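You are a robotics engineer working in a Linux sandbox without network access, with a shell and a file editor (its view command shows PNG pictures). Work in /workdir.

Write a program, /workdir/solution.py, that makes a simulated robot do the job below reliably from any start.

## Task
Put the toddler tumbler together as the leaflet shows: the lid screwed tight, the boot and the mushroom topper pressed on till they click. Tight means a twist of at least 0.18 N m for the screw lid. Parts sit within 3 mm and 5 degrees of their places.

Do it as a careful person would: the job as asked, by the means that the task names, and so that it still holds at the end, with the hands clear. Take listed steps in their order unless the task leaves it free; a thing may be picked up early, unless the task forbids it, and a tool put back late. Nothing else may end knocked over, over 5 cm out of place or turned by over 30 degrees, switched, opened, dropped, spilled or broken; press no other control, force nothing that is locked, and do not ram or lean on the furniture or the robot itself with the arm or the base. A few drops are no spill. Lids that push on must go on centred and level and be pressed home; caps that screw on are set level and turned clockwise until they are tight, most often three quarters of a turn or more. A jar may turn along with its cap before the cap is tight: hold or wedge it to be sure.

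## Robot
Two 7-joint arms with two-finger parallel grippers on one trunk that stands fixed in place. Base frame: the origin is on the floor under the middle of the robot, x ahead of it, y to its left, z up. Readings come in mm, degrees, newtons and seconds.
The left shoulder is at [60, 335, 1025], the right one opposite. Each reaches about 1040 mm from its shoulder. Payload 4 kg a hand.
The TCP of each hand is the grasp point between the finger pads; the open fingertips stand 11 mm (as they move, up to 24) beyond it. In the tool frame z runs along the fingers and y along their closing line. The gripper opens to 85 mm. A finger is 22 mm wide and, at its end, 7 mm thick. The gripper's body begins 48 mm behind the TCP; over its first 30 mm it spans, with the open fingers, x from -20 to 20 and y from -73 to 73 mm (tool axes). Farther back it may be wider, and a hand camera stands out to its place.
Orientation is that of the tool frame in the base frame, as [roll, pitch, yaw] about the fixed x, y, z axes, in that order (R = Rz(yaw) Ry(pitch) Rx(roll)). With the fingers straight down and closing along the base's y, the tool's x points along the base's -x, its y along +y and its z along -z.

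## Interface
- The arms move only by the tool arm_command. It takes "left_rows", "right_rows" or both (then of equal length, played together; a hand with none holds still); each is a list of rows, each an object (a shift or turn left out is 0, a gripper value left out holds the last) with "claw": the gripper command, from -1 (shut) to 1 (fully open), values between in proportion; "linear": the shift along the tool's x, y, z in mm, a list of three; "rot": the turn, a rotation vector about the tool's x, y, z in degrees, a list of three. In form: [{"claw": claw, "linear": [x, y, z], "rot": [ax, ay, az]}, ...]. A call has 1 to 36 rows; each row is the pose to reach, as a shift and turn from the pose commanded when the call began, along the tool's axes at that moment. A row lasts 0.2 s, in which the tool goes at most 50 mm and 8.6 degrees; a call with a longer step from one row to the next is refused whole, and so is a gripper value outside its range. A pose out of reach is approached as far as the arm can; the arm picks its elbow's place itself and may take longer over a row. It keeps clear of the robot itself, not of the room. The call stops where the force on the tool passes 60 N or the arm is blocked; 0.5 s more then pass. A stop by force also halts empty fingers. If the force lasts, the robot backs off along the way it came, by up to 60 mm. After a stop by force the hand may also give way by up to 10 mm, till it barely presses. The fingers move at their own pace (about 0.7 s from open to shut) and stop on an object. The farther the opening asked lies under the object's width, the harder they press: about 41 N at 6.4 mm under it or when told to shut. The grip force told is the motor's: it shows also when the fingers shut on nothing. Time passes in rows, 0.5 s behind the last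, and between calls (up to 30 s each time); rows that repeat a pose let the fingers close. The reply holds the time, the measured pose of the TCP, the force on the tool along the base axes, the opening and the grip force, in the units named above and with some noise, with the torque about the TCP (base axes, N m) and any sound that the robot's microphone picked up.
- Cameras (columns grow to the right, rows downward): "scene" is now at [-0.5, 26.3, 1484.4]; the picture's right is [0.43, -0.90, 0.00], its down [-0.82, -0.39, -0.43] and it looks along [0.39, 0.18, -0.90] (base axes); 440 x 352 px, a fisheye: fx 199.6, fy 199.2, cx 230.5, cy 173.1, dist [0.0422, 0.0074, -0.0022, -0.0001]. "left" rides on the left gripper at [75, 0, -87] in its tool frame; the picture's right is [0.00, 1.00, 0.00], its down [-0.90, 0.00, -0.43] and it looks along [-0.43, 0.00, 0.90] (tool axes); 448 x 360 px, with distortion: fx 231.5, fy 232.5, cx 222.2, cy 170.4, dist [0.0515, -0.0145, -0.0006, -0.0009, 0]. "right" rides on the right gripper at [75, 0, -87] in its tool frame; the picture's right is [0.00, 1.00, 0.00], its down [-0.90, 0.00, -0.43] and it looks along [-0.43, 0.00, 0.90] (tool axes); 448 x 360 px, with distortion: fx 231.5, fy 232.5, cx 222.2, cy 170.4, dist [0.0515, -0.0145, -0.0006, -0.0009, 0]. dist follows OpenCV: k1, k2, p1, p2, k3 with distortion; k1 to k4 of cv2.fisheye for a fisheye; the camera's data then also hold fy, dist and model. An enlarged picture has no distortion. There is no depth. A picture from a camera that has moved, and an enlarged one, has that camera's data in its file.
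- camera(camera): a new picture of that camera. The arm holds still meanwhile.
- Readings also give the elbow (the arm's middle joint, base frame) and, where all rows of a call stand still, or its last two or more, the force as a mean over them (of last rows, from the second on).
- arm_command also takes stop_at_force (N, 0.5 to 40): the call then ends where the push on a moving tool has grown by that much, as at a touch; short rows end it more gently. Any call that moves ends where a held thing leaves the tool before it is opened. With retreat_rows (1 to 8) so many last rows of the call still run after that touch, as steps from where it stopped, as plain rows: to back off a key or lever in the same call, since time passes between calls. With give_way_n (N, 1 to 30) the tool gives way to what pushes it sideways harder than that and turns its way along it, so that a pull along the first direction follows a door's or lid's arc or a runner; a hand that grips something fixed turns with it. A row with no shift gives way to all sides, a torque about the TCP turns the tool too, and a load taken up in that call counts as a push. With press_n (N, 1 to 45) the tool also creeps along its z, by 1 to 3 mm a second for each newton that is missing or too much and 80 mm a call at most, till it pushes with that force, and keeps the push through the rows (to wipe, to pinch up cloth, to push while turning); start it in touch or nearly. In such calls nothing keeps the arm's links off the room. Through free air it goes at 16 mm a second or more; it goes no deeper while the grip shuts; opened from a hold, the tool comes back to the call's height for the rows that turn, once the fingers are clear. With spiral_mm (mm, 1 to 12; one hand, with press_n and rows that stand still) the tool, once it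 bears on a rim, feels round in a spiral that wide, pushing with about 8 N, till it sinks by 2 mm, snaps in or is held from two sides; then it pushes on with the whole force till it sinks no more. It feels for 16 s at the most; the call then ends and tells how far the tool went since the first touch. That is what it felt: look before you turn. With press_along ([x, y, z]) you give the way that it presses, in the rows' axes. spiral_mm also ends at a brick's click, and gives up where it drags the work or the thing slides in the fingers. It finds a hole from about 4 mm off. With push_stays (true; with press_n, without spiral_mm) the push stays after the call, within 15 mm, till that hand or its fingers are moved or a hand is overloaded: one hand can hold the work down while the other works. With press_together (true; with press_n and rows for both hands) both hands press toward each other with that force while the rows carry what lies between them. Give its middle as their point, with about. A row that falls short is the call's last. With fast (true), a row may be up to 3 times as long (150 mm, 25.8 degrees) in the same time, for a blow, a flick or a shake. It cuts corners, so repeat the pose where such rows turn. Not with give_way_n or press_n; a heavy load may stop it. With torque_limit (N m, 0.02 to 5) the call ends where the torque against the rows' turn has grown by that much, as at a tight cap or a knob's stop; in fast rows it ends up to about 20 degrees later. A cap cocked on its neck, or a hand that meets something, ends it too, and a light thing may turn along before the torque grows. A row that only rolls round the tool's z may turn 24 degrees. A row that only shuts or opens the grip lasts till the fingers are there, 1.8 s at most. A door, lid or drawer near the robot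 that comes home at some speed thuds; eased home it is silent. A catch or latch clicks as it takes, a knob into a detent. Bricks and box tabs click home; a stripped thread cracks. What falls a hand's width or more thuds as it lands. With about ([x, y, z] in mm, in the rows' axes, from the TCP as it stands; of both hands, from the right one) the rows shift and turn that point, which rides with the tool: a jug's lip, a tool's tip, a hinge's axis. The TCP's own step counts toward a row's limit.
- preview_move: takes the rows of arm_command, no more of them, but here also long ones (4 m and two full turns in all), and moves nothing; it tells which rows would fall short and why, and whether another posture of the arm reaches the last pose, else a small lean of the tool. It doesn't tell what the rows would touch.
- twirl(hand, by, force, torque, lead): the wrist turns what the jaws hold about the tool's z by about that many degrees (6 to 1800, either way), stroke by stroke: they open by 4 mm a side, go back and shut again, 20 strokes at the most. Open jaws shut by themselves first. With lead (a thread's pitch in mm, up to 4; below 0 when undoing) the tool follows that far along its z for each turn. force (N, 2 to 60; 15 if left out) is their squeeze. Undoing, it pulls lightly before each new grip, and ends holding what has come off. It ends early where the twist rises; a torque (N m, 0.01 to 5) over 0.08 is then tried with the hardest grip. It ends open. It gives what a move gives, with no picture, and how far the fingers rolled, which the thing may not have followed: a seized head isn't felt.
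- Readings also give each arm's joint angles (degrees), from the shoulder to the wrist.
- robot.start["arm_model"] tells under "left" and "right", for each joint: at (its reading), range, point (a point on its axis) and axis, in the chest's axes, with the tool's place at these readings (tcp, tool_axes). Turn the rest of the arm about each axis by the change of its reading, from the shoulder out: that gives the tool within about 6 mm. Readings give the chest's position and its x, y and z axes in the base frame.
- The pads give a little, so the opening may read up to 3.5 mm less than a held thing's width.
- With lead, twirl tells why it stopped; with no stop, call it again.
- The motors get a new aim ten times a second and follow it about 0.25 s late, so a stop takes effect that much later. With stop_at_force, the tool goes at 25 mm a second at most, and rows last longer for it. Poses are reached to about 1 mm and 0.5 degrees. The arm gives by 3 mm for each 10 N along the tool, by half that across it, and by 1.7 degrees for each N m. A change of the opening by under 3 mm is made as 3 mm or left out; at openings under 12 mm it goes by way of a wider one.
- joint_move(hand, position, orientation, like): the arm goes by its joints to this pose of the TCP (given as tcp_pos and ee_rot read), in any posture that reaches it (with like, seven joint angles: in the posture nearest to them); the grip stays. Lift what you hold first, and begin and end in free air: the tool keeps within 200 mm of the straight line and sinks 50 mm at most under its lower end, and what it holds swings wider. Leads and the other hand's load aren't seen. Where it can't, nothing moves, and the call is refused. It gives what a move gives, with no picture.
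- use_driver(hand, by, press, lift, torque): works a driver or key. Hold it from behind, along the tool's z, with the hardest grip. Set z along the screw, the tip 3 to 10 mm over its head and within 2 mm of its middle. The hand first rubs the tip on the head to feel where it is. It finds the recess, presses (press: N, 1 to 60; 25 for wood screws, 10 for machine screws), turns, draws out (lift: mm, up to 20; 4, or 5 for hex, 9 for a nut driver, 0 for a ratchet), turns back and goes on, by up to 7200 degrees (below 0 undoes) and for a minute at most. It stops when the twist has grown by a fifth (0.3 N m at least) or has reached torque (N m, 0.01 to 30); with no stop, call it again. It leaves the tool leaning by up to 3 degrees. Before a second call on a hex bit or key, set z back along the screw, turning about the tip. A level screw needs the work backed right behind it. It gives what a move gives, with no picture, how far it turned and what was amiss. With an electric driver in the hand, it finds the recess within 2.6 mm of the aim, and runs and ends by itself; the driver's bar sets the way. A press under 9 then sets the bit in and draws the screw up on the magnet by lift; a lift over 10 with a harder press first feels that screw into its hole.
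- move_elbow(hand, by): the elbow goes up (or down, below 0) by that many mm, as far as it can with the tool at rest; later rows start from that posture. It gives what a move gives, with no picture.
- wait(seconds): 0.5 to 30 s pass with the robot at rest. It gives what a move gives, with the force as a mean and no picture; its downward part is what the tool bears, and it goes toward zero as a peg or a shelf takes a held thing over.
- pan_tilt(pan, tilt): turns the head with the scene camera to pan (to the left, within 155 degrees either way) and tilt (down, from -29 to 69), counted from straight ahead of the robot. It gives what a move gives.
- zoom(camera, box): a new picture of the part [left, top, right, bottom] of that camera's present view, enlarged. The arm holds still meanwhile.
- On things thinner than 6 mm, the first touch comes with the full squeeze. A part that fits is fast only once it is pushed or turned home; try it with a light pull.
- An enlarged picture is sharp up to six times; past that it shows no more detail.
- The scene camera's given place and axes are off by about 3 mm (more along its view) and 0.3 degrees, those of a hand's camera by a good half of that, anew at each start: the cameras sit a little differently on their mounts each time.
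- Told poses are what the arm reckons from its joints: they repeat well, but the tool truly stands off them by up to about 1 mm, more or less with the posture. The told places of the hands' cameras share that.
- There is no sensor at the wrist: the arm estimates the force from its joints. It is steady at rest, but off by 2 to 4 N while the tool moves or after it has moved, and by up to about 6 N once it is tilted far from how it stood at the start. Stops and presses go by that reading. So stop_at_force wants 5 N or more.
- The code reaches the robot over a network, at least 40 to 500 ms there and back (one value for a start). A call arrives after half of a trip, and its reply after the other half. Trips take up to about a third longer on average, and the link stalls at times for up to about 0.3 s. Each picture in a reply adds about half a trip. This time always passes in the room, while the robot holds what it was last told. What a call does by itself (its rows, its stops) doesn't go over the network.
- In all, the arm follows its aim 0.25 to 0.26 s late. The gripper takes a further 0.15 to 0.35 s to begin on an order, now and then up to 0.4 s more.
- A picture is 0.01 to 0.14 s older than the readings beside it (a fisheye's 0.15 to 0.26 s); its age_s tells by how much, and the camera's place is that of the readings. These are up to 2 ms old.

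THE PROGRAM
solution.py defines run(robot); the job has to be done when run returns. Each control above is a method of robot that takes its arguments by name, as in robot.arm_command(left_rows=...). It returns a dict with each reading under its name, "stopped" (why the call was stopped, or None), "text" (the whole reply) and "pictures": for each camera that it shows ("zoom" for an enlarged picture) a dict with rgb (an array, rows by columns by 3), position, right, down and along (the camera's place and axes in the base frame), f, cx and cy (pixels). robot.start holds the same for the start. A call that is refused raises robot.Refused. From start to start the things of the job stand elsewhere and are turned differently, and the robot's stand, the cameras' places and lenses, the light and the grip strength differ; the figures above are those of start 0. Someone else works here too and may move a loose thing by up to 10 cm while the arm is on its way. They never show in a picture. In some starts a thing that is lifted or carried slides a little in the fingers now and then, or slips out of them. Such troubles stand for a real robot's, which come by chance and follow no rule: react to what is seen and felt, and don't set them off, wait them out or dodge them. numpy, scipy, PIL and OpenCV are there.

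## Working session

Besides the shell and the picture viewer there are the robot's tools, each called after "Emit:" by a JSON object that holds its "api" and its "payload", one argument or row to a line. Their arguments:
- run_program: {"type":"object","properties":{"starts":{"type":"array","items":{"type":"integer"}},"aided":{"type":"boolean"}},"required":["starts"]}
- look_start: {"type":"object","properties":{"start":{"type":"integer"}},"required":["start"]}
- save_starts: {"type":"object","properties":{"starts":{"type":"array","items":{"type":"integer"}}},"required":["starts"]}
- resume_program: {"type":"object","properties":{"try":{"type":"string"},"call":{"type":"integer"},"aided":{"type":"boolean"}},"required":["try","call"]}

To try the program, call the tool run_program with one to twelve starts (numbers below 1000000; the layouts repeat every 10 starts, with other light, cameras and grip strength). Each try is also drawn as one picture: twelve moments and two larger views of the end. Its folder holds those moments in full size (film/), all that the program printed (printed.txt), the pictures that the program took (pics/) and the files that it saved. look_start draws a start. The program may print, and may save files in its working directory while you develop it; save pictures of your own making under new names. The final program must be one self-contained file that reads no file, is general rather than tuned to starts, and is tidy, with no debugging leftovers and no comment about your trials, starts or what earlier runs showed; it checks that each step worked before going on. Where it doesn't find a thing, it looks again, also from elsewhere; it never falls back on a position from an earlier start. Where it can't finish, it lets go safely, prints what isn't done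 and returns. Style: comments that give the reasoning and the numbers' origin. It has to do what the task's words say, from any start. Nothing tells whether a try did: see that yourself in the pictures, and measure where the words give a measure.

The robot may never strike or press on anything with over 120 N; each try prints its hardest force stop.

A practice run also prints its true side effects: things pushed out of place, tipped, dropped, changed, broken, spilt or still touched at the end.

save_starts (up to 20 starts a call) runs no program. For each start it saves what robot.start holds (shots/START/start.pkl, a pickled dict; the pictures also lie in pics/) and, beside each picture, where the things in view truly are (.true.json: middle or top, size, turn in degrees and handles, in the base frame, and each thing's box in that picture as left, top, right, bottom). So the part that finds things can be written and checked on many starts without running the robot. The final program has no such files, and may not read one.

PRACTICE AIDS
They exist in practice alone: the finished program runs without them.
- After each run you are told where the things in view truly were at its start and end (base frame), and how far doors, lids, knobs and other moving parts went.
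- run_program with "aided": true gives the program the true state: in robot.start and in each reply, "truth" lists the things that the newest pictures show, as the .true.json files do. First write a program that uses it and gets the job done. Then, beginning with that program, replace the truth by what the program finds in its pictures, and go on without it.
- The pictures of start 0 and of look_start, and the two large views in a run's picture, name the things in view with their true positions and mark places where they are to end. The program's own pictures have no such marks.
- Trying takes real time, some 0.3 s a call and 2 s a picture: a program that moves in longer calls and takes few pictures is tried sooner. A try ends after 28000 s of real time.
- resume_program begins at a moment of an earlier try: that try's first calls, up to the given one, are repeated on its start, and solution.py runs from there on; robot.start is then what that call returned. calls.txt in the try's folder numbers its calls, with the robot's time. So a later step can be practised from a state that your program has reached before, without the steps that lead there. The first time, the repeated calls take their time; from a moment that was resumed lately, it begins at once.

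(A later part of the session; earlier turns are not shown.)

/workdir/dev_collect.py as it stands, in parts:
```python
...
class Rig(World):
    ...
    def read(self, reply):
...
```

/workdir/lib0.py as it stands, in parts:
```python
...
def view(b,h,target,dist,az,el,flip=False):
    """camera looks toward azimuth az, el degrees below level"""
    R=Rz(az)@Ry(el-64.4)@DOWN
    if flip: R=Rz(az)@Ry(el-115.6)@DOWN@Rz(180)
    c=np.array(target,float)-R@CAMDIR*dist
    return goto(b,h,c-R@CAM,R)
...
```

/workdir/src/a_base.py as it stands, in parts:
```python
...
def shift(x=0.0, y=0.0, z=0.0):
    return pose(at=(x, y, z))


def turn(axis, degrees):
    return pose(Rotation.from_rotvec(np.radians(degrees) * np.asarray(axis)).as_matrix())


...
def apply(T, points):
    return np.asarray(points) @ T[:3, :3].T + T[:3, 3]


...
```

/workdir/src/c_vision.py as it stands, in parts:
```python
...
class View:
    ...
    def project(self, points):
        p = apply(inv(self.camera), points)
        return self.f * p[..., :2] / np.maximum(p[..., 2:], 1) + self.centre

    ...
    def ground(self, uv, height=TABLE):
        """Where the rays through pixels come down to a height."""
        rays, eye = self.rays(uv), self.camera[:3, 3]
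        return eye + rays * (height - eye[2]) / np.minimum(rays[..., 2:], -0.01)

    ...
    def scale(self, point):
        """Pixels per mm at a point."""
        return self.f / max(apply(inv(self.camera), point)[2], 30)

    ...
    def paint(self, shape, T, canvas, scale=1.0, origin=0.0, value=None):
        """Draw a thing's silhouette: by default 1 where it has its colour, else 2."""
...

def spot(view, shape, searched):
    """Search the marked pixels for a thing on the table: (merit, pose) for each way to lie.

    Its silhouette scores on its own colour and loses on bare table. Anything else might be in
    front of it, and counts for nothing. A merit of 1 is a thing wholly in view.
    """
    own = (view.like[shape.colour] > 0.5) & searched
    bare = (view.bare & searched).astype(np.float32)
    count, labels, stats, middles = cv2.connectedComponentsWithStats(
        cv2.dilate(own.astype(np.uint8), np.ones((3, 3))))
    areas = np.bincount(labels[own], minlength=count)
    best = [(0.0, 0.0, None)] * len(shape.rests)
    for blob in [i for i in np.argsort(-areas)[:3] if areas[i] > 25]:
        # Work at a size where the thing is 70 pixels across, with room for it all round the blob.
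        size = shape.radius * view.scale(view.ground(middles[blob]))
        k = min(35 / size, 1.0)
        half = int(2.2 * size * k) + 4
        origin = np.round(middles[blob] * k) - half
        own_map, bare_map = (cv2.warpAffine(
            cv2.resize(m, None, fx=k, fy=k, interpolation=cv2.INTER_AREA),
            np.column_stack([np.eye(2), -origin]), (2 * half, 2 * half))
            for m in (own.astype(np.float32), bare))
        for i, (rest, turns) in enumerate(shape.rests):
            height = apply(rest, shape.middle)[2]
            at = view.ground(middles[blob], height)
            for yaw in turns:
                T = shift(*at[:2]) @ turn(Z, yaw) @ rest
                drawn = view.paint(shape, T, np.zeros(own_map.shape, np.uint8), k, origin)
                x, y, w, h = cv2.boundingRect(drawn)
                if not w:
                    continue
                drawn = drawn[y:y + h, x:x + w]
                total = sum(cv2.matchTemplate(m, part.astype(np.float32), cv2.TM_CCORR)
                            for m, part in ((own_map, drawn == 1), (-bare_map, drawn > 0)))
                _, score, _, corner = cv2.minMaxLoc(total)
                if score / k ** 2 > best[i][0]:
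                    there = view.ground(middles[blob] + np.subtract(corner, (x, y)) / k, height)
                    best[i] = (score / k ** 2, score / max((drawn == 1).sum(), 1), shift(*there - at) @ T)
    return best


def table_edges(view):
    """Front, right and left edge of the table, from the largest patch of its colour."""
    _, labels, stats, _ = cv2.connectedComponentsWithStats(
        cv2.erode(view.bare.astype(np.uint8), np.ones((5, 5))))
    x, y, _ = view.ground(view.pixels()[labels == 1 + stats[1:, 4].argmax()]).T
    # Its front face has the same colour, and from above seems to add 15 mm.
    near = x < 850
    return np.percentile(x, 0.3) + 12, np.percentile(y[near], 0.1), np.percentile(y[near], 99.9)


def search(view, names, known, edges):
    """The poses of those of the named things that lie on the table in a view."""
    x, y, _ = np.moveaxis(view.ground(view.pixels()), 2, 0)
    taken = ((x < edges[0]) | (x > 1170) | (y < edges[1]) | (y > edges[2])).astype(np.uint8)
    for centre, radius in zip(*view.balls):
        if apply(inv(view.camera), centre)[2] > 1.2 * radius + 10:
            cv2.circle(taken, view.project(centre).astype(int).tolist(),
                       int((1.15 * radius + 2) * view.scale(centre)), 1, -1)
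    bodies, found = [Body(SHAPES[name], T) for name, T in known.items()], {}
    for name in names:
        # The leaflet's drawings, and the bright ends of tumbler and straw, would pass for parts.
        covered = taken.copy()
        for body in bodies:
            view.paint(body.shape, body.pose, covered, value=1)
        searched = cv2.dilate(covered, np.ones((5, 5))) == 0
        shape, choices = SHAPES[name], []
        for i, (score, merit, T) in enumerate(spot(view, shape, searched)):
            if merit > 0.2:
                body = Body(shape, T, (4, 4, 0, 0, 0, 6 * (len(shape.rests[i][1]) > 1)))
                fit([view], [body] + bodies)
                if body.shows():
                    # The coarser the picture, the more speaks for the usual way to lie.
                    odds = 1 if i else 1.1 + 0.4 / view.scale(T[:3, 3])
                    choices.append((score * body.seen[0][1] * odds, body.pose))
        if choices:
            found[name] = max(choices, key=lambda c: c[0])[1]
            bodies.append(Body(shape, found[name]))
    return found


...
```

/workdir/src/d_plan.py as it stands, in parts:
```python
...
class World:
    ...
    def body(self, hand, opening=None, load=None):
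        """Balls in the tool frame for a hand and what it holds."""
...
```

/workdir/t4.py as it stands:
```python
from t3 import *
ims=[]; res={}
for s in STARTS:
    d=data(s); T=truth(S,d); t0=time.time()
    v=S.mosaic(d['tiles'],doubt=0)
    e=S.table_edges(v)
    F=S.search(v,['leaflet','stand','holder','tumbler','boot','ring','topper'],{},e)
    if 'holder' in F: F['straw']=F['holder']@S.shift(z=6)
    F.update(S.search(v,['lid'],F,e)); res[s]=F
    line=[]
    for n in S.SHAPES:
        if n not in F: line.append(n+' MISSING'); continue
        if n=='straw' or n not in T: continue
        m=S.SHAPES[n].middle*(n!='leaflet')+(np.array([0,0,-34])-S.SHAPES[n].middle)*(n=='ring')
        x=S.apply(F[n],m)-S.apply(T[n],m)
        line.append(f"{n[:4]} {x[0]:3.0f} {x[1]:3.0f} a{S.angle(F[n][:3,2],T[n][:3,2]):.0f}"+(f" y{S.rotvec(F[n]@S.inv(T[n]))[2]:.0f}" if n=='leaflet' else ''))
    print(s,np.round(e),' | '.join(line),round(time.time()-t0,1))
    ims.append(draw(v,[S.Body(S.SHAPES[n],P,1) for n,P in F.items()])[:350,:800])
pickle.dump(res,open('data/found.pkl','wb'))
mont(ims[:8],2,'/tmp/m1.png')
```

View /tmp/m1.png

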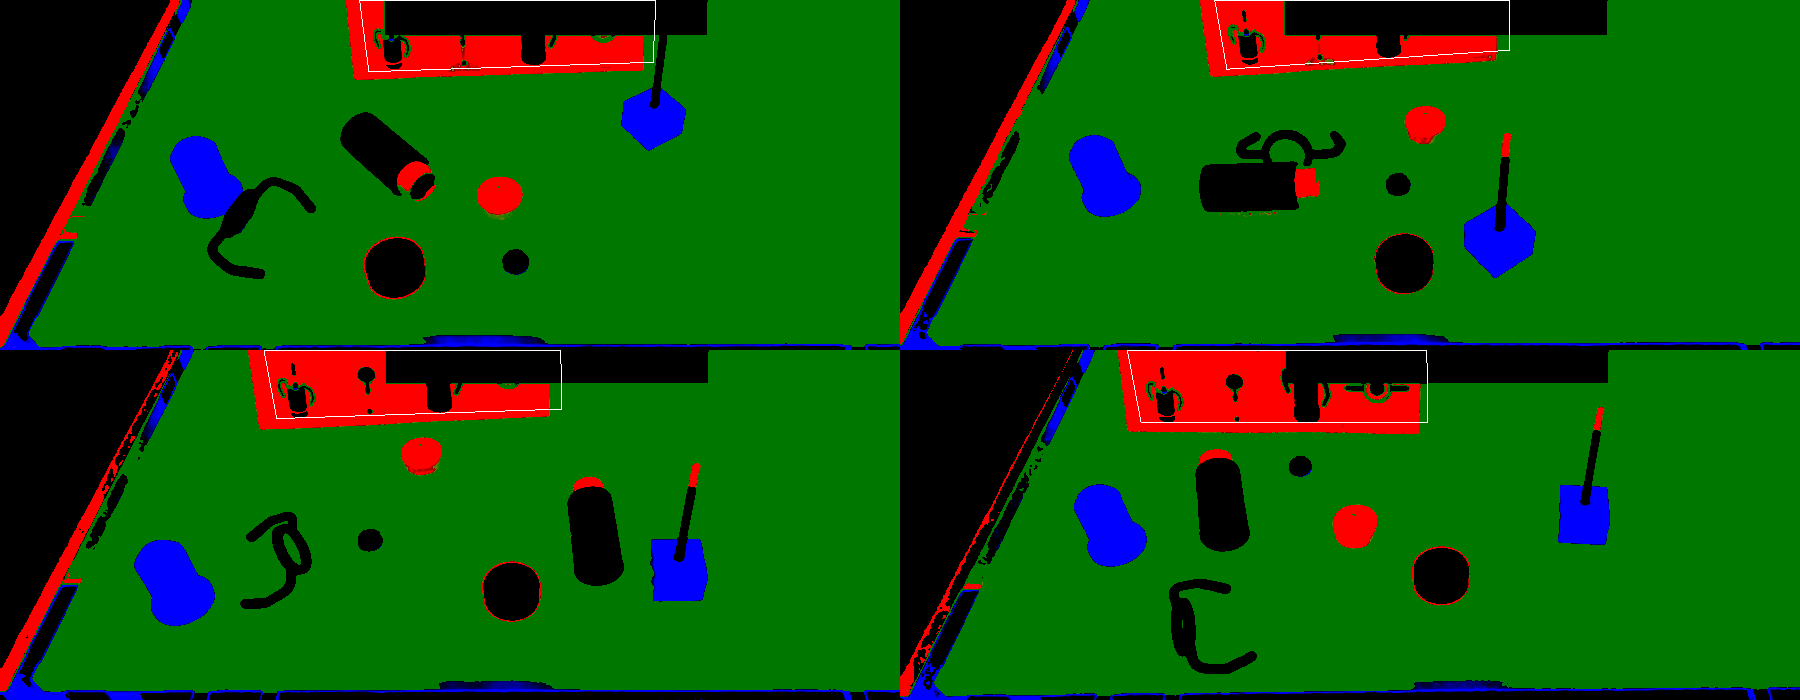

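```bash
cd /workdir && python3 - <<'EOF'
s=open('src/c_vision.py').read()
old=s[s.index('def spot('):s.index('def table_edges')]
new='''def spot(view, shape, searched):
    """Search the marked pixels for a thing on the table: (score, pose) for each way to lie.

    Its silhouette gains a point for each pixel of its own colour and loses one on bare table.
    Anything else might be in front of it, and counts for nothing.
    """
    own = ((view.like[shape.colour] > 0.5) & searched).astype(np.uint8)
    own = cv2.morphologyEx(own, cv2.MORPH_OPEN, np.ones((3, 3)))  # fringes have mixed colours
    _, _, stats, middles = cv2.connectedComponentsWithStats(own)
    best = [(0.0, None)] * len(shape.rests)
    for blob in 1 + np.argsort(-stats[1:, 4])[:3]:
        # Work at a size where the thing is 70 pixels across, with room for it all round the blob.
        size = shape.radius * view.scale(view.ground(middles[blob]))
        k = min(35 / size, 1.0)
        half = int(2.2 * size * k) + 4
        origin = np.round(middles[blob] * k) - half
        own_map, bare_map = (cv2.warpAffine(
            cv2.resize(m.astype(np.float32), None, fx=k, fy=k, interpolation=cv2.INTER_AREA),
            np.column_stack([np.eye(2), -origin]), (2 * half, 2 * half))
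            for m in (own, view.bare & searched))

        def match(T):
            drawn = view.paint(shape, T, np.zeros(own_map.shape, np.uint8), k, origin)
            x, y, w, h = cv2.boundingRect(drawn)
            if w * h == 0:
                return 0.0, T
            drawn = drawn[y:y + h, x:x + w]
            _, score, _, corner = cv2.minMaxLoc(sum(
                cv2.matchTemplate(m, part.astype(np.float32), cv2.TM_CCORR)
                for m, part in ((own_map, drawn == 1), (-bare_map, drawn > 0))))
            here = apply(T, shape.middle)
            there = view.ground(view.project(here) + np.subtract(corner, (x, y)) / k, here[2])
            return score / k ** 2 * (score > 0.08 * drawn.astype(bool).sum()), shift(*there - here) @ T

        for i, (rest, turns) in enumerate(shape.rests):
            at = view.ground(middles[blob], apply(rest, shape.middle)[2])
            for _ in range(2):  # the silhouette changes with the place
                score, T = max((match(shift(*at[:2]) @ turn(Z, yaw) @ rest) for yaw in turns),
                               key=lambda m: m[0])
                at = apply(T, shape.middle)
            if score > best[i][0]:
                best[i] = score, T
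    return best


'''
s=s.replace(old,new)
s=s.replace('''        for i, (score, merit, T) in enumerate(spot(view, shape, searched)):
            if merit > 0.2:''','''        for i, (score, T) in enumerate(spot(view, shape, searched)):
            if score:''')
s=s.replace("score * body.seen[0][1] * odds","score * body.seen[0][1] ** 2 * odds")
open('src/c_vision.py','w').write(s)
EOF
python3 t4.py | cut -c1-175; python3 t5.py
```

```text
0 [ 452. -734.  574.] boot  -6   8 a0 | tumb  -7   6 a1 | ring  -5   7 a0 | lid  -6   7 a0 | topp  -7   8 a0 | hold  -5   8 a0 | stan  -5   6 a0 | leaf  -1   7 a0 y0 1.2
1 [ 455. -735.  574.] boot  -2   2 a0 | tumb  -3   3 a0 | ring  -3   3 a134 | lid  -2   2 a0 | topp  -1   2 a0 | hold  -1   2 a0 | stan  -4   2 a0 | leaf   4   2 a0 y1 1.1
2 [ 491. -738.  526.] boot  -4   1 a0 | tumb  -5   1 a1 | ring  -5   2 a0 | lid  -3   1 a0 | topp  -4   1 a0 | hold  -3   1 a0 | stan  -6   1 a0 | leaf   1   3 a0 y0 1.0
3 [ 451. -698.  583.] boot   0   4 a0 | tumb  -2   4 a0 | ring  -1   4 a134 | lid  -1   5 a0 | topp  -0   4 a0 | hold   0   4 a0 | stan  -1   5 a0 | leaf   5   5 a0 y1 1.1
4 [ 489. -738.  484.] boot  -2   5 a0 | tumb  -1   4 a1 | ring   0   5 a1 | lid  -2   5 a0 | topp  -2   4 a0 | hold  -2   4 a0 | stan   0   5 a0 | leaf   4   3 a0 y0 1.3
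5 [ 450. -703.  574.] boot   5  -4 a0 | tumb   5  -6 a1 | ring   6  -5 a0 | lid   5  -5 a0 | topp   5  -6 a0 | hold   4  -4 a0 | stan   7  -6 a0 | leaf  11  -4 a0 y-0 1.1
6 [ 451. -726.  582.] boot   3   1 a0 | tumb   2   2 a1 | ring   3   2 a134 | lid   4   1 a0 | topp   3   1 a0 | hold   3   1 a0 | stan   2   1 a0 | leaf   9   3 a0 y-0 1.1
7 [ 452. -727.  578.] boot   8  -2 a0 | tumb   7  -2 a1 | ring   9   0 a134 | lid   8  -2 a0 | topp  10  -1 a0 | hold   8  -2 a0 | stan  11  -0 a0 | leaf  15  -3 a0 y0 1.2
8 [ 451. -736.  573.] boot   4   0 a0 | tumb   2  -1 a0 | ring   3   0 a0 | lid   3  -0 a0 | topp   4   1 a0 | hold   4  -0 a0 | stan   3  -0 a0 | leaf   9  -0 a0 y1 1.1
9 [ 456. -732.  571.] boot  -2  -1 a0 | tumb  -4  -2 a0 | ring  -1  -0 a134 | lid  -3  -2 a0 | topp  -1  -1 a0 | hold  -3  -3 a0 | stan   0  -1 a0 | leaf   5  -4 a0 y-0 1.1
13 [ 447. -715.  574.] boot   0   2 a0 | tumb   0   3 a1 | ring   2   3 a134 | lid   2   2 a0 | topp   1   2 a0 | hold   2   2 a0 | stan   2   4 a0 | leaf   8   3 a0 y0 1.5
14 [ 492. -737.  482.] boot   1   2 a0 | tumb   2   1 a1 | ring   3   4 a0 | lid   2   0 a0 | topp   3   2 a0 | hold   2   0 a0 | stan   3   3 a0 | leaf   9   2 a0 y0 1.1
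18 [ 450. -711.  568.] boot   4  -1 a0 | tumb  -1  -1 a1 | ring  -0  -2 a0 | lid   2  -1 a0 | topp   1   1 a0 | hold   6  -2 a0 | stan  -1  -2 a0 | leaf   6  -0 a0 y1 1.5
0 ring a0 d9 | tumbler a1 d10 | boot a0 d10 | lid a0 d10 | topper a0 d10
1 ring a0 d3 | tumbler a0 d3 | boot a0 d3 | lid a0 d2 | topper a0 d1
2 ring a0 d4 | tumbler a1 d5 | boot a0 d4 | lid a0 d5 | topper a0 d4
3 ring a0 d4 | tumbler a0 d4 | boot a0 d3 | lid a0 d5 | topper a0 d4
4 ring a1 d7 | tumbler a0 d7 | boot a0 d5 | lid a0 d5 | topper a0 d5
5 ring a0 d7 | tumbler a1 d8 | boot a0 d6 | lid a0 d6 | topper a0 d7
6 ring a0 d3 | tumbler a0 d1 | boot a0 d3 | lid a0 d4 | topper a0 d3
7 ring a0 d9 | tumbler a0 d8 | boot a0 d7 | lid a0 d7 | topper a0 d10
8 ring a0 d3 | tumbler a0 d3 | boot a0 d6 | lid a0 d3 | topper a0 d4
9 ring a0 d3 | tumbler a0 d5 | boot a0 d4 | lid a0 d4 | topper a0 d3
13 ring a1 d6 | tumbler a0 d5 | boot a0 d4 | lid a0 d3 | topper a0 d5
14 ring a0 d5 | tumbler a0 d4 | boot a0 d3 | lid a0 d2 | topper a0 d5
18 ring a0 d3 | tumbler a1 d4 | boot a0 d1 | lid a0 d3 | topper a0 d2
boot purple 32 0 1006 dr -0.24 dz -0.17 mad 0.08
boot purple 32 28 1701 dr -0.43 dz -0.83 mad 0.31
lid grey 8 24 404 dr 0.55 dz -0.47 mad 0.30
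lid grey 8 28 64 dr 0.23 dz 0.02 mad 0.17
lid grey 8 32 365 dr -0.17 dz -0.78 mad 0.31
lid grey 28 0 963 dr 0.16 dz -0.42 mad 0.14
lid grey 28 16 312 dr -0.02 dz -0.34 mad 0.13
lid grey 28 20 1099 dr -0.39 dz -0.67 mad 0.27
lid rim 4 32 391 dr -0.18 dz -1.02 mad 0.22
lid rim 8 32 646 dr -0.06 dz -0.85 mad 0.36
lid rim 28 20 2287 dr -0.03 dz -0.98 mad 0.25
straw grey 4 160 507 dr -0.13 dz -0.14 mad 0.14
straw grey 4 200 240 dr -0.13 dz -0.82 mad 0.29
straw pink 4 40 231 dr 0.07 dz 0.00 mad 0.17
straw pink 4 80 433 dr -0.16 dz -0.00 mad 0.26
straw pink 4 120 452 dr -0.28 dz -0.00 mad 0.15
straw pink 4 160 182 dr -0.23 dz -0.00 mad 0.14
straw rim 2 200 157 dr -0.42 dz -0.39 mad 0.44
topper grey 8 0 184 dr -0.25 dz 0.20 mad 0.10
topper red 10 24 162 dr -0.11 dz -0.24 mad 0.04
topper red 14 12 931 dr -0.12 dz -0.13 mad 0.05
topper red 14 16 84 dr 0.25 dz 0.05 mad 0.10
topper red 14 20 432 dr -0.10 dz -0.38 mad 0.22
tumbler grey 24 128 63 dr 0.22 dz -0.00 mad 0.40
tumbler grey 24 132 76 dr 0.07 dz -0.33 mad 0.36
tumbler grey 24 136 427 dr -0.35 dz -0.24 mad 0.44
tumbler rim 22 136 108 dr -1.49 dz -0.22 mad 0.22
tumbler teal 26 0 346 dr -0.49 dz 0.25 mad 0.30
tumbler teal 28 0 391 dr -0.76 dz 0.35 mad 0.41
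tumbler teal 28 40 532 dr -0.17 dz 0.00 mad 0.33
tumbler teal 28 80 545 dr -0.29 dz -0.00 mad 0.40
tumbler teal 28 112 429 dr -0.96 dz -1.38 mad 0.38
tumbler teal 28 120 139 dr -0.63 dz -0.00 mad 0.48
```

```bash
cd /workdir
for r in 007 009 012; do echo == $r; cut -c1-260 runs/${r}_start5/printed.txt | grep -v planned | sed -e 's/ J \[[^]]*\]//' | tail -22; done; tail -28 runs/007_start5/solution.py | cut -c1-200
```

```text
== 007
off2.5 t 56.2 left [592.8, -52.4, 842.5] [179.7, -79.8, -35.1] F [-1.6, 4.5, -3.7] T [-0.43, -0.64, -0.42] op 57.7 48.2 stop stopped in row 7 (left hand): the force on the tool changed by as much as was asked; the
    >> ["left joints allow a turn about the tool's z of: [280.0, -290.0]", "stopped in row 7 (left hand): the force on the tool changed by as much as was asked; the commanded pose now lies on the row's line, as far along as the tool got"]
   TRUE toddler tumbler {'centre': [592.0, -53.0, 833.0], 'yaw': 144.0, 'tilt': 1, 'foot_top_z': [764.0, 901.0]}
   TRUE silicone boot {'centre': [592.0, -52.0, 755.0], 'yaw': -89.0, 'tilt': 2, 'foot_top_z': [740.0, 770.0]}
 t 58.2 left [593.6, -50.1, 853.2] [179.1, -80.5, -34.0] F [-4.2, 1.8, -4.6] T [-0.36, -0.72, 0.14] op 57.7 48.7 stop None
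    >> ["left joints allow a turn about the tool's z of: [280.0, -290.0]"]
off0 t 61.8 left [592.9, -51.8, 823.1] [-178.6, -80.2, -36.3] F [-2.1, 2.2, -3.2] T [-0.45, -0.63, -0.09] op 57.7 48.5 stop stopped in row 15 (left hand): the force on the tool changed by as much as was asked; the
    >> ["left joints allow a turn about the tool's z of: [280.0, -280.0]", "stopped in row 15 (left hand): the force on the tool changed by as much as was asked; the commanded pose now lies on the row's line, as far along as the tool got"]
   TRUE toddler tumbler {'centre': [592.0, -52.0, 813.0], 'yaw': 145.0, 'tilt': 0, 'foot_top_z': [745.0, 882.0]}
   TRUE silicone boot {'centre': [592.0, -52.0, 754.0], 'yaw': -89.0, 'tilt': 0, 'foot_top_z': [740.0, 768.0]}
press15 t 64.4 left [593.0, -51.8, 822.9] [-178.6, -80.7, -36.3] F [-5.4, 4.9, 13.7] T [-0.28, -0.3, -0.12] op 57.7 48.8 stop None
    >> ["left joints allow a turn about the tool's z of: [280.0, -280.0]"]
press25 t 66.6 left [594.3, -52.6, 822.1] [-179.0, -81.4, -35.8] F [-6.1, 7.1, 22.0] T [-0.52, -0.49, -0.21] op 57.7 48.7 stop None
    >> ["left joints allow a turn about the tool's z of: [270.0, -280.0]"]
press35 t 68.8 left [596.3, -53.9, 808.1] [-179.2, -81.8, -35.4] F [-6.5, 6.8, 30.9] T [-0.04, 0.02, -0.03] op 57.7 48.1 stop None
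    >> ["left joints allow a turn about the tool's z of: [270.0, -280.0]", 'heard: snap']
press45 t 71.0 left [598.0, -55.2, 785.4] [-179.0, -82.3, -35.6] F [-8.7, 8.8, 38.7] T [-0.39, -0.37, -0.1] op 57.0 48.0 stop None
    >> ["left joints allow a turn about the tool's z of: [260.0, -270.0]"]
   TRUE toddler tumbler {'centre': [593.0, -52.0, 812.0], 'yaw': 141.0, 'tilt': 0, 'foot_top_z': [744.0, 880.0]}
   TRUE silicone boot {'centre': [593.0, -52.0, 754.0], 'yaw': -90.0, 'tilt': 0, 'foot_top_z': [740.0, 768.0]}
   TRUE toddler tumbler {'centre': [593.0, -52.0, 813.0], 'yaw': 139.0, 'tilt': 0, 'foot_top_z': [745.0, 881.0]}
   TRUE silicone boot {'centre': [593.0, -52.0, 754.0], 'yaw': -90.0, 'tilt': 0, 'foot_top_z': [740.0, 768.0]}
== 009
 t 161.2 right [592.8, -52.6, 896.9] [179.9, 0.0, -179.8] F [-0.3, -2.0, 0.4] T [-0.13, 0.3, 0.11] op 56.7 48.2 stop stopped in row 13 (right hand): the force on the tool changed by as mu
   TRUE screw lid {'centre': [592.0, -52.0, 888.0], 'yaw': 110.0, 'tilt': 0, 'foot_top_z': [871.0, 905.0]}
   TRUE toddler tumbler {'centre': [592.0, -52.0, 813.0], 'yaw': 142.0, 'tilt': 0, 'foot_top_z': [745.0, 881.0]}
turn0 t 163.3 right [592.8, -51.0, 896.7] [-180.0, 0.1, -175.7] F [-0.3, -1.4, -0.5] T [0.04, -0.21, 0.03] op 56.7 47.8 stop stopped in row 3 (right hand): the torque grew by the amount asked; th
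 t 163.3 left [593.0, -51.1, 806.6] [179.0, -77.9, -27.4] F [-4.5, 2.6, -2.2] T [-0.4, -0.68, -0.15] op 57.7 48.1 stop stopped in row 3 (right hand): the torque grew by the amount asked; th
   TRUE screw lid {'centre': [593.0, -51.0, 888.0], 'yaw': 110.0, 'tilt': 0, 'foot_top_z': [871.0, 905.0]}
   TRUE toddler tumbler {'centre': [593.0, -51.0, 813.0], 'yaw': 143.0, 'tilt': 0, 'foot_top_z': [745.0, 881.0]}
twirl t 199.3 right [592.7, -50.8, 894.3] [-179.6, 0.4, -174.3] F [-1.5, 0.7, -0.1] T [-0.08, -0.23, 0.01] op 70.3 0.0 stop 
    >> ['fingers rolled: 360.0', 'strokes: 4']
   TRUE screw lid {'centre': [593.0, -51.0, 885.0], 'yaw': 111.0, 'tilt': 0, 'foot_top_z': [868.0, 902.0]}
   TRUE toddler tumbler {'centre': [593.0, -52.0, 813.0], 'yaw': 143.0, 'tilt': 0, 'foot_top_z': [745.0, 881.0]}
   TRUE handle ring {'centre': [593.0, -52.0, 828.0], 'yaw': 64.0, 'tilt': 0, 'foot_top_z': [790.0, 865.0]}
twirl t 238.0 right [592.9, -51.3, 892.3] [-179.3, 0.8, -174.9] F [0.5, 0.4, 1.7] T [-0.03, 0.19, 0.12] op 70.3 0.0 stop 
    >> ['fingers rolled: 360.0', 'strokes: 4']
   TRUE screw lid {'centre': [593.0, -51.0, 882.0], 'yaw': 111.0, 'tilt': 0, 'foot_top_z': [865.0, 899.0]}
   TRUE toddler tumbler {'centre': [593.0, -51.0, 813.0], 'yaw': 143.0, 'tilt': 0, 'foot_top_z': [745.0, 881.0]}
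   TRUE handle ring {'centre': [593.0, -52.0, 828.0], 'yaw': 64.0, 'tilt': 0, 'foot_top_z': [790.0, 865.0]}
twirl t 250.7 right [592.5, -51.9, 892.9] [-179.4, 0.8, -178.6] F [0.0, 2.2, 0.6] T [-0.4, 0.02, 0.13] op 70.3 0.0 stop the twist at the wrist rose to the torque asked for
    >> ['fingers rolled: 1.0', 'strokes: 2', 'stopped: the twist at the wrist rose to the torque asked for']
   TRUE screw lid {'centre': [593.0, -51.0, 882.0], 'yaw': 105.0, 'tilt': 0, 'foot_top_z': [865.0, 899.0]}
   TRUE toddler tumbler {'centre': [593.0, -51.0, 813.0], 'yaw': 143.0, 'tilt': 0, 'foot_top_z': [745.0, 881.0]}
   TRUE handle ring {'centre': [593.0, -52.0, 828.0], 'yaw': 64.0, 'tilt': 0, 'foot_top_z': [790.0, 865.0]}
== 012
 t 301.0 left [744.1, 55.7, 767.7] [179.7, 25.0, 155.0] F [-3.5, 0.3, 3.0] T [-0.11, -0.28, -0.15] op 17.8 48.9 stop 
   TRUE mushroom topper {'centre': [750.0, 53.0, 753.0], 'yaw': 45.0, 'tilt': 0, 'foot_top_z': [740.0, 767.0]}
 t 304.9 left [587.8, -48.2, 978.6] [179.6, 25.0, 154.7] F [-1.4, -0.2, -0.6] T [0.03, -0.21, 0.02] op 24.8 49.7 stop 
   TRUE mushroom topper {'centre': [592.0, -52.0, 965.0], 'yaw': 45.0, 'tilt': 0, 'foot_top_z': [952.0, 978.0]}
   TRUE drinking straw {'centre': [595.0, -51.0, 843.0], 'yaw': -69.0, 'tilt': 0, 'foot_top_z': [749.0, 937.0]}
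 t 313.2 left [587.6, -49.6, 962.5] [179.9, 25.0, 155.1] F [-3.7, 1.7, -0.6] T [-0.32, -0.71, 0.03] op 28.3 48.9 stop stopped in row 11 (left hand): the force on the tool changed by as muc
   TRUE mushroom topper {'centre': [593.0, -52.0, 949.0], 'yaw': 46.0, 'tilt': 0, 'foot_top_z': [935.0, 962.0]}
   TRUE drinking straw {'centre': [594.0, -51.0, 843.0], 'yaw': -69.0, 'tilt': 0, 'foot_top_z': [749.0, 937.0]}
press8 t 315.3 left [587.5, -49.9, 953.4] [179.8, 25.4, 155.1] F [-4.6, 3.1, 7.1] T [-0.55, -0.69, 0.0] op 28.3 48.9 stop 
   TRUE mushroom topper {'centre': [593.0, -53.0, 940.0], 'yaw': 46.0, 'tilt': 1, 'foot_top_z': [926.0, 953.0]}
   TRUE drinking straw {'centre': [597.0, -49.0, 843.0], 'yaw': -68.0, 'tilt': 3, 'foot_top_z': [749.0, 937.0]}
press14 t 317.3 left [588.5, -50.7, 952.8] [179.8, 26.0, 155.0] F [-5.1, 2.2, 13.5] T [-0.47, -0.7, 0.02] op 28.3 48.4 stop 
   TRUE mushroom topper {'centre': [595.0, -53.0, 939.0], 'yaw': 46.0, 'tilt': 1, 'foot_top_z': [926.0, 953.0]}
   TRUE drinking straw {'centre': [598.0, -50.0, 843.0], 'yaw': -68.0, 'tilt': 3, 'foot_top_z': [749.0, 937.0]}
press20 t 319.2 left [588.7, -50.8, 951.9] [179.6, 26.2, 155.0] F [-4.5, 3.0, 19.9] T [-0.25, -0.43, -0.01] op 28.3 48.8 stop 
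    >> ['heard: snap']
   TRUE mushroom topper {'centre': [595.0, -54.0, 938.0], 'yaw': 46.0, 'tilt': 1, 'foot_top_z': [925.0, 952.0]}
   TRUE drinking straw {'centre': [598.0, -50.0, 843.0], 'yaw': -68.0, 'tilt': 3, 'foot_top_z': [749.0, 937.0]}
   TRUE mushroom topper {'centre': [593.0, -52.0, 939.0], 'yaw': 45.0, 'tilt': 2, 'foot_top_z': [925.0, 953.0]}
   TRUE drinking straw {'centre': [596.0, -50.0, 843.0], 'yaw': -68.0, 'tilt': 2, 'foot_top_z': [749.0, 938.0]}
    pic=b.cam(c); return zoomat(b,c,pic,P,half)
def szoom(b,P,half):
    if not hasattr(b,'sp'): b.sp=b.cam('scene')
    return zoomat(b,'scene',b.sp,P,half)
def run(robot):
    b=Bot(robot); h='left'
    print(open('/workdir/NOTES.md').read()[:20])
    b.upd(robot.pan_tilt(pan=5,tilt=50))
    goto(b,'right',[380,-500,1080],DOWN)
    goto(b,h,[560,150,1000],toolR(hv(-80,-20),[.6,0,.7])); b.show(h); szoom(b,[540,250,1040],60)
    goto(b,h,[560,150,1000],toolR(hv(-80,-20),[-.7,0,.7])); b.show(h); szoom(b,[540,250,1040],60)
    c=np.array([709,286,769.]); a=hv(76); beta=10
    R=Rz(76)@Ry(beta)@toolR([0,0,-1],[1,0,0]); g=c+a*10
    goto(b,h,g+[-30,0,200],R); b.move(h,g-R[:,2]*70,R); b.show(h)
    b.move(h,g,R,stop_at_force=10); b.show(h); b.grip(h,0); b.show(h); b.zoom(h,[0,0,448,360])
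    b.move(h,g+[0,0,130],R); b.show(h)
    R=toolR(hv(-35,-beta),[0,0,1]); s=np.array([593,-51,743+78.])
    goto(b,h,s+[0,60,130],R); b.show(h); b.move(h,s+[0,0,40],R); b.show(h); b.zoom(h,[0,0,448,360])
    view(b,'right',s+[0,0,-40],300,70,35); zat(b,'right',s+[0,0,-45],45); tr(b,'toddler tumbler','silicone boot')
    for off in (4,2.5,0):
        b.move(h,s+[0,0,32]+R[:,1]*off,R); b.show(h)
        b.move(h,s+[0,0,-10]+R[:,1]*off,R,step=3,stop_at_force=12); b.show(h,f'off{off}');zat(b,'right',s+[0,0,-45],45); tr(b,'toddler tumbler','silicone boot')
        if b.pose(h)[0][2]<s[2]+15: break
        b.move(h,b.pose(h)[0]+[0,0,12],R)
    for f in (15,25,35,45):
        b.cmd(h,[{}]*8,press_n=f,press_along=(R.T@[0,0,-1]).tolist()); b.show(h,f'press{f}')
    zat(b,'right',s+[0,0,-45],45); tr(b,'toddler tumbler','silicone boot')
    b.move(h,b.pose(h)[0]+[0,0,8],R); b.grip(h,85); b.move(h,b.pose(h)[0]-R[:,2]*70,R); zat(b,'right',s+[0,0,0],70); tr(b,'toddler tumbler','silicone boot')
```

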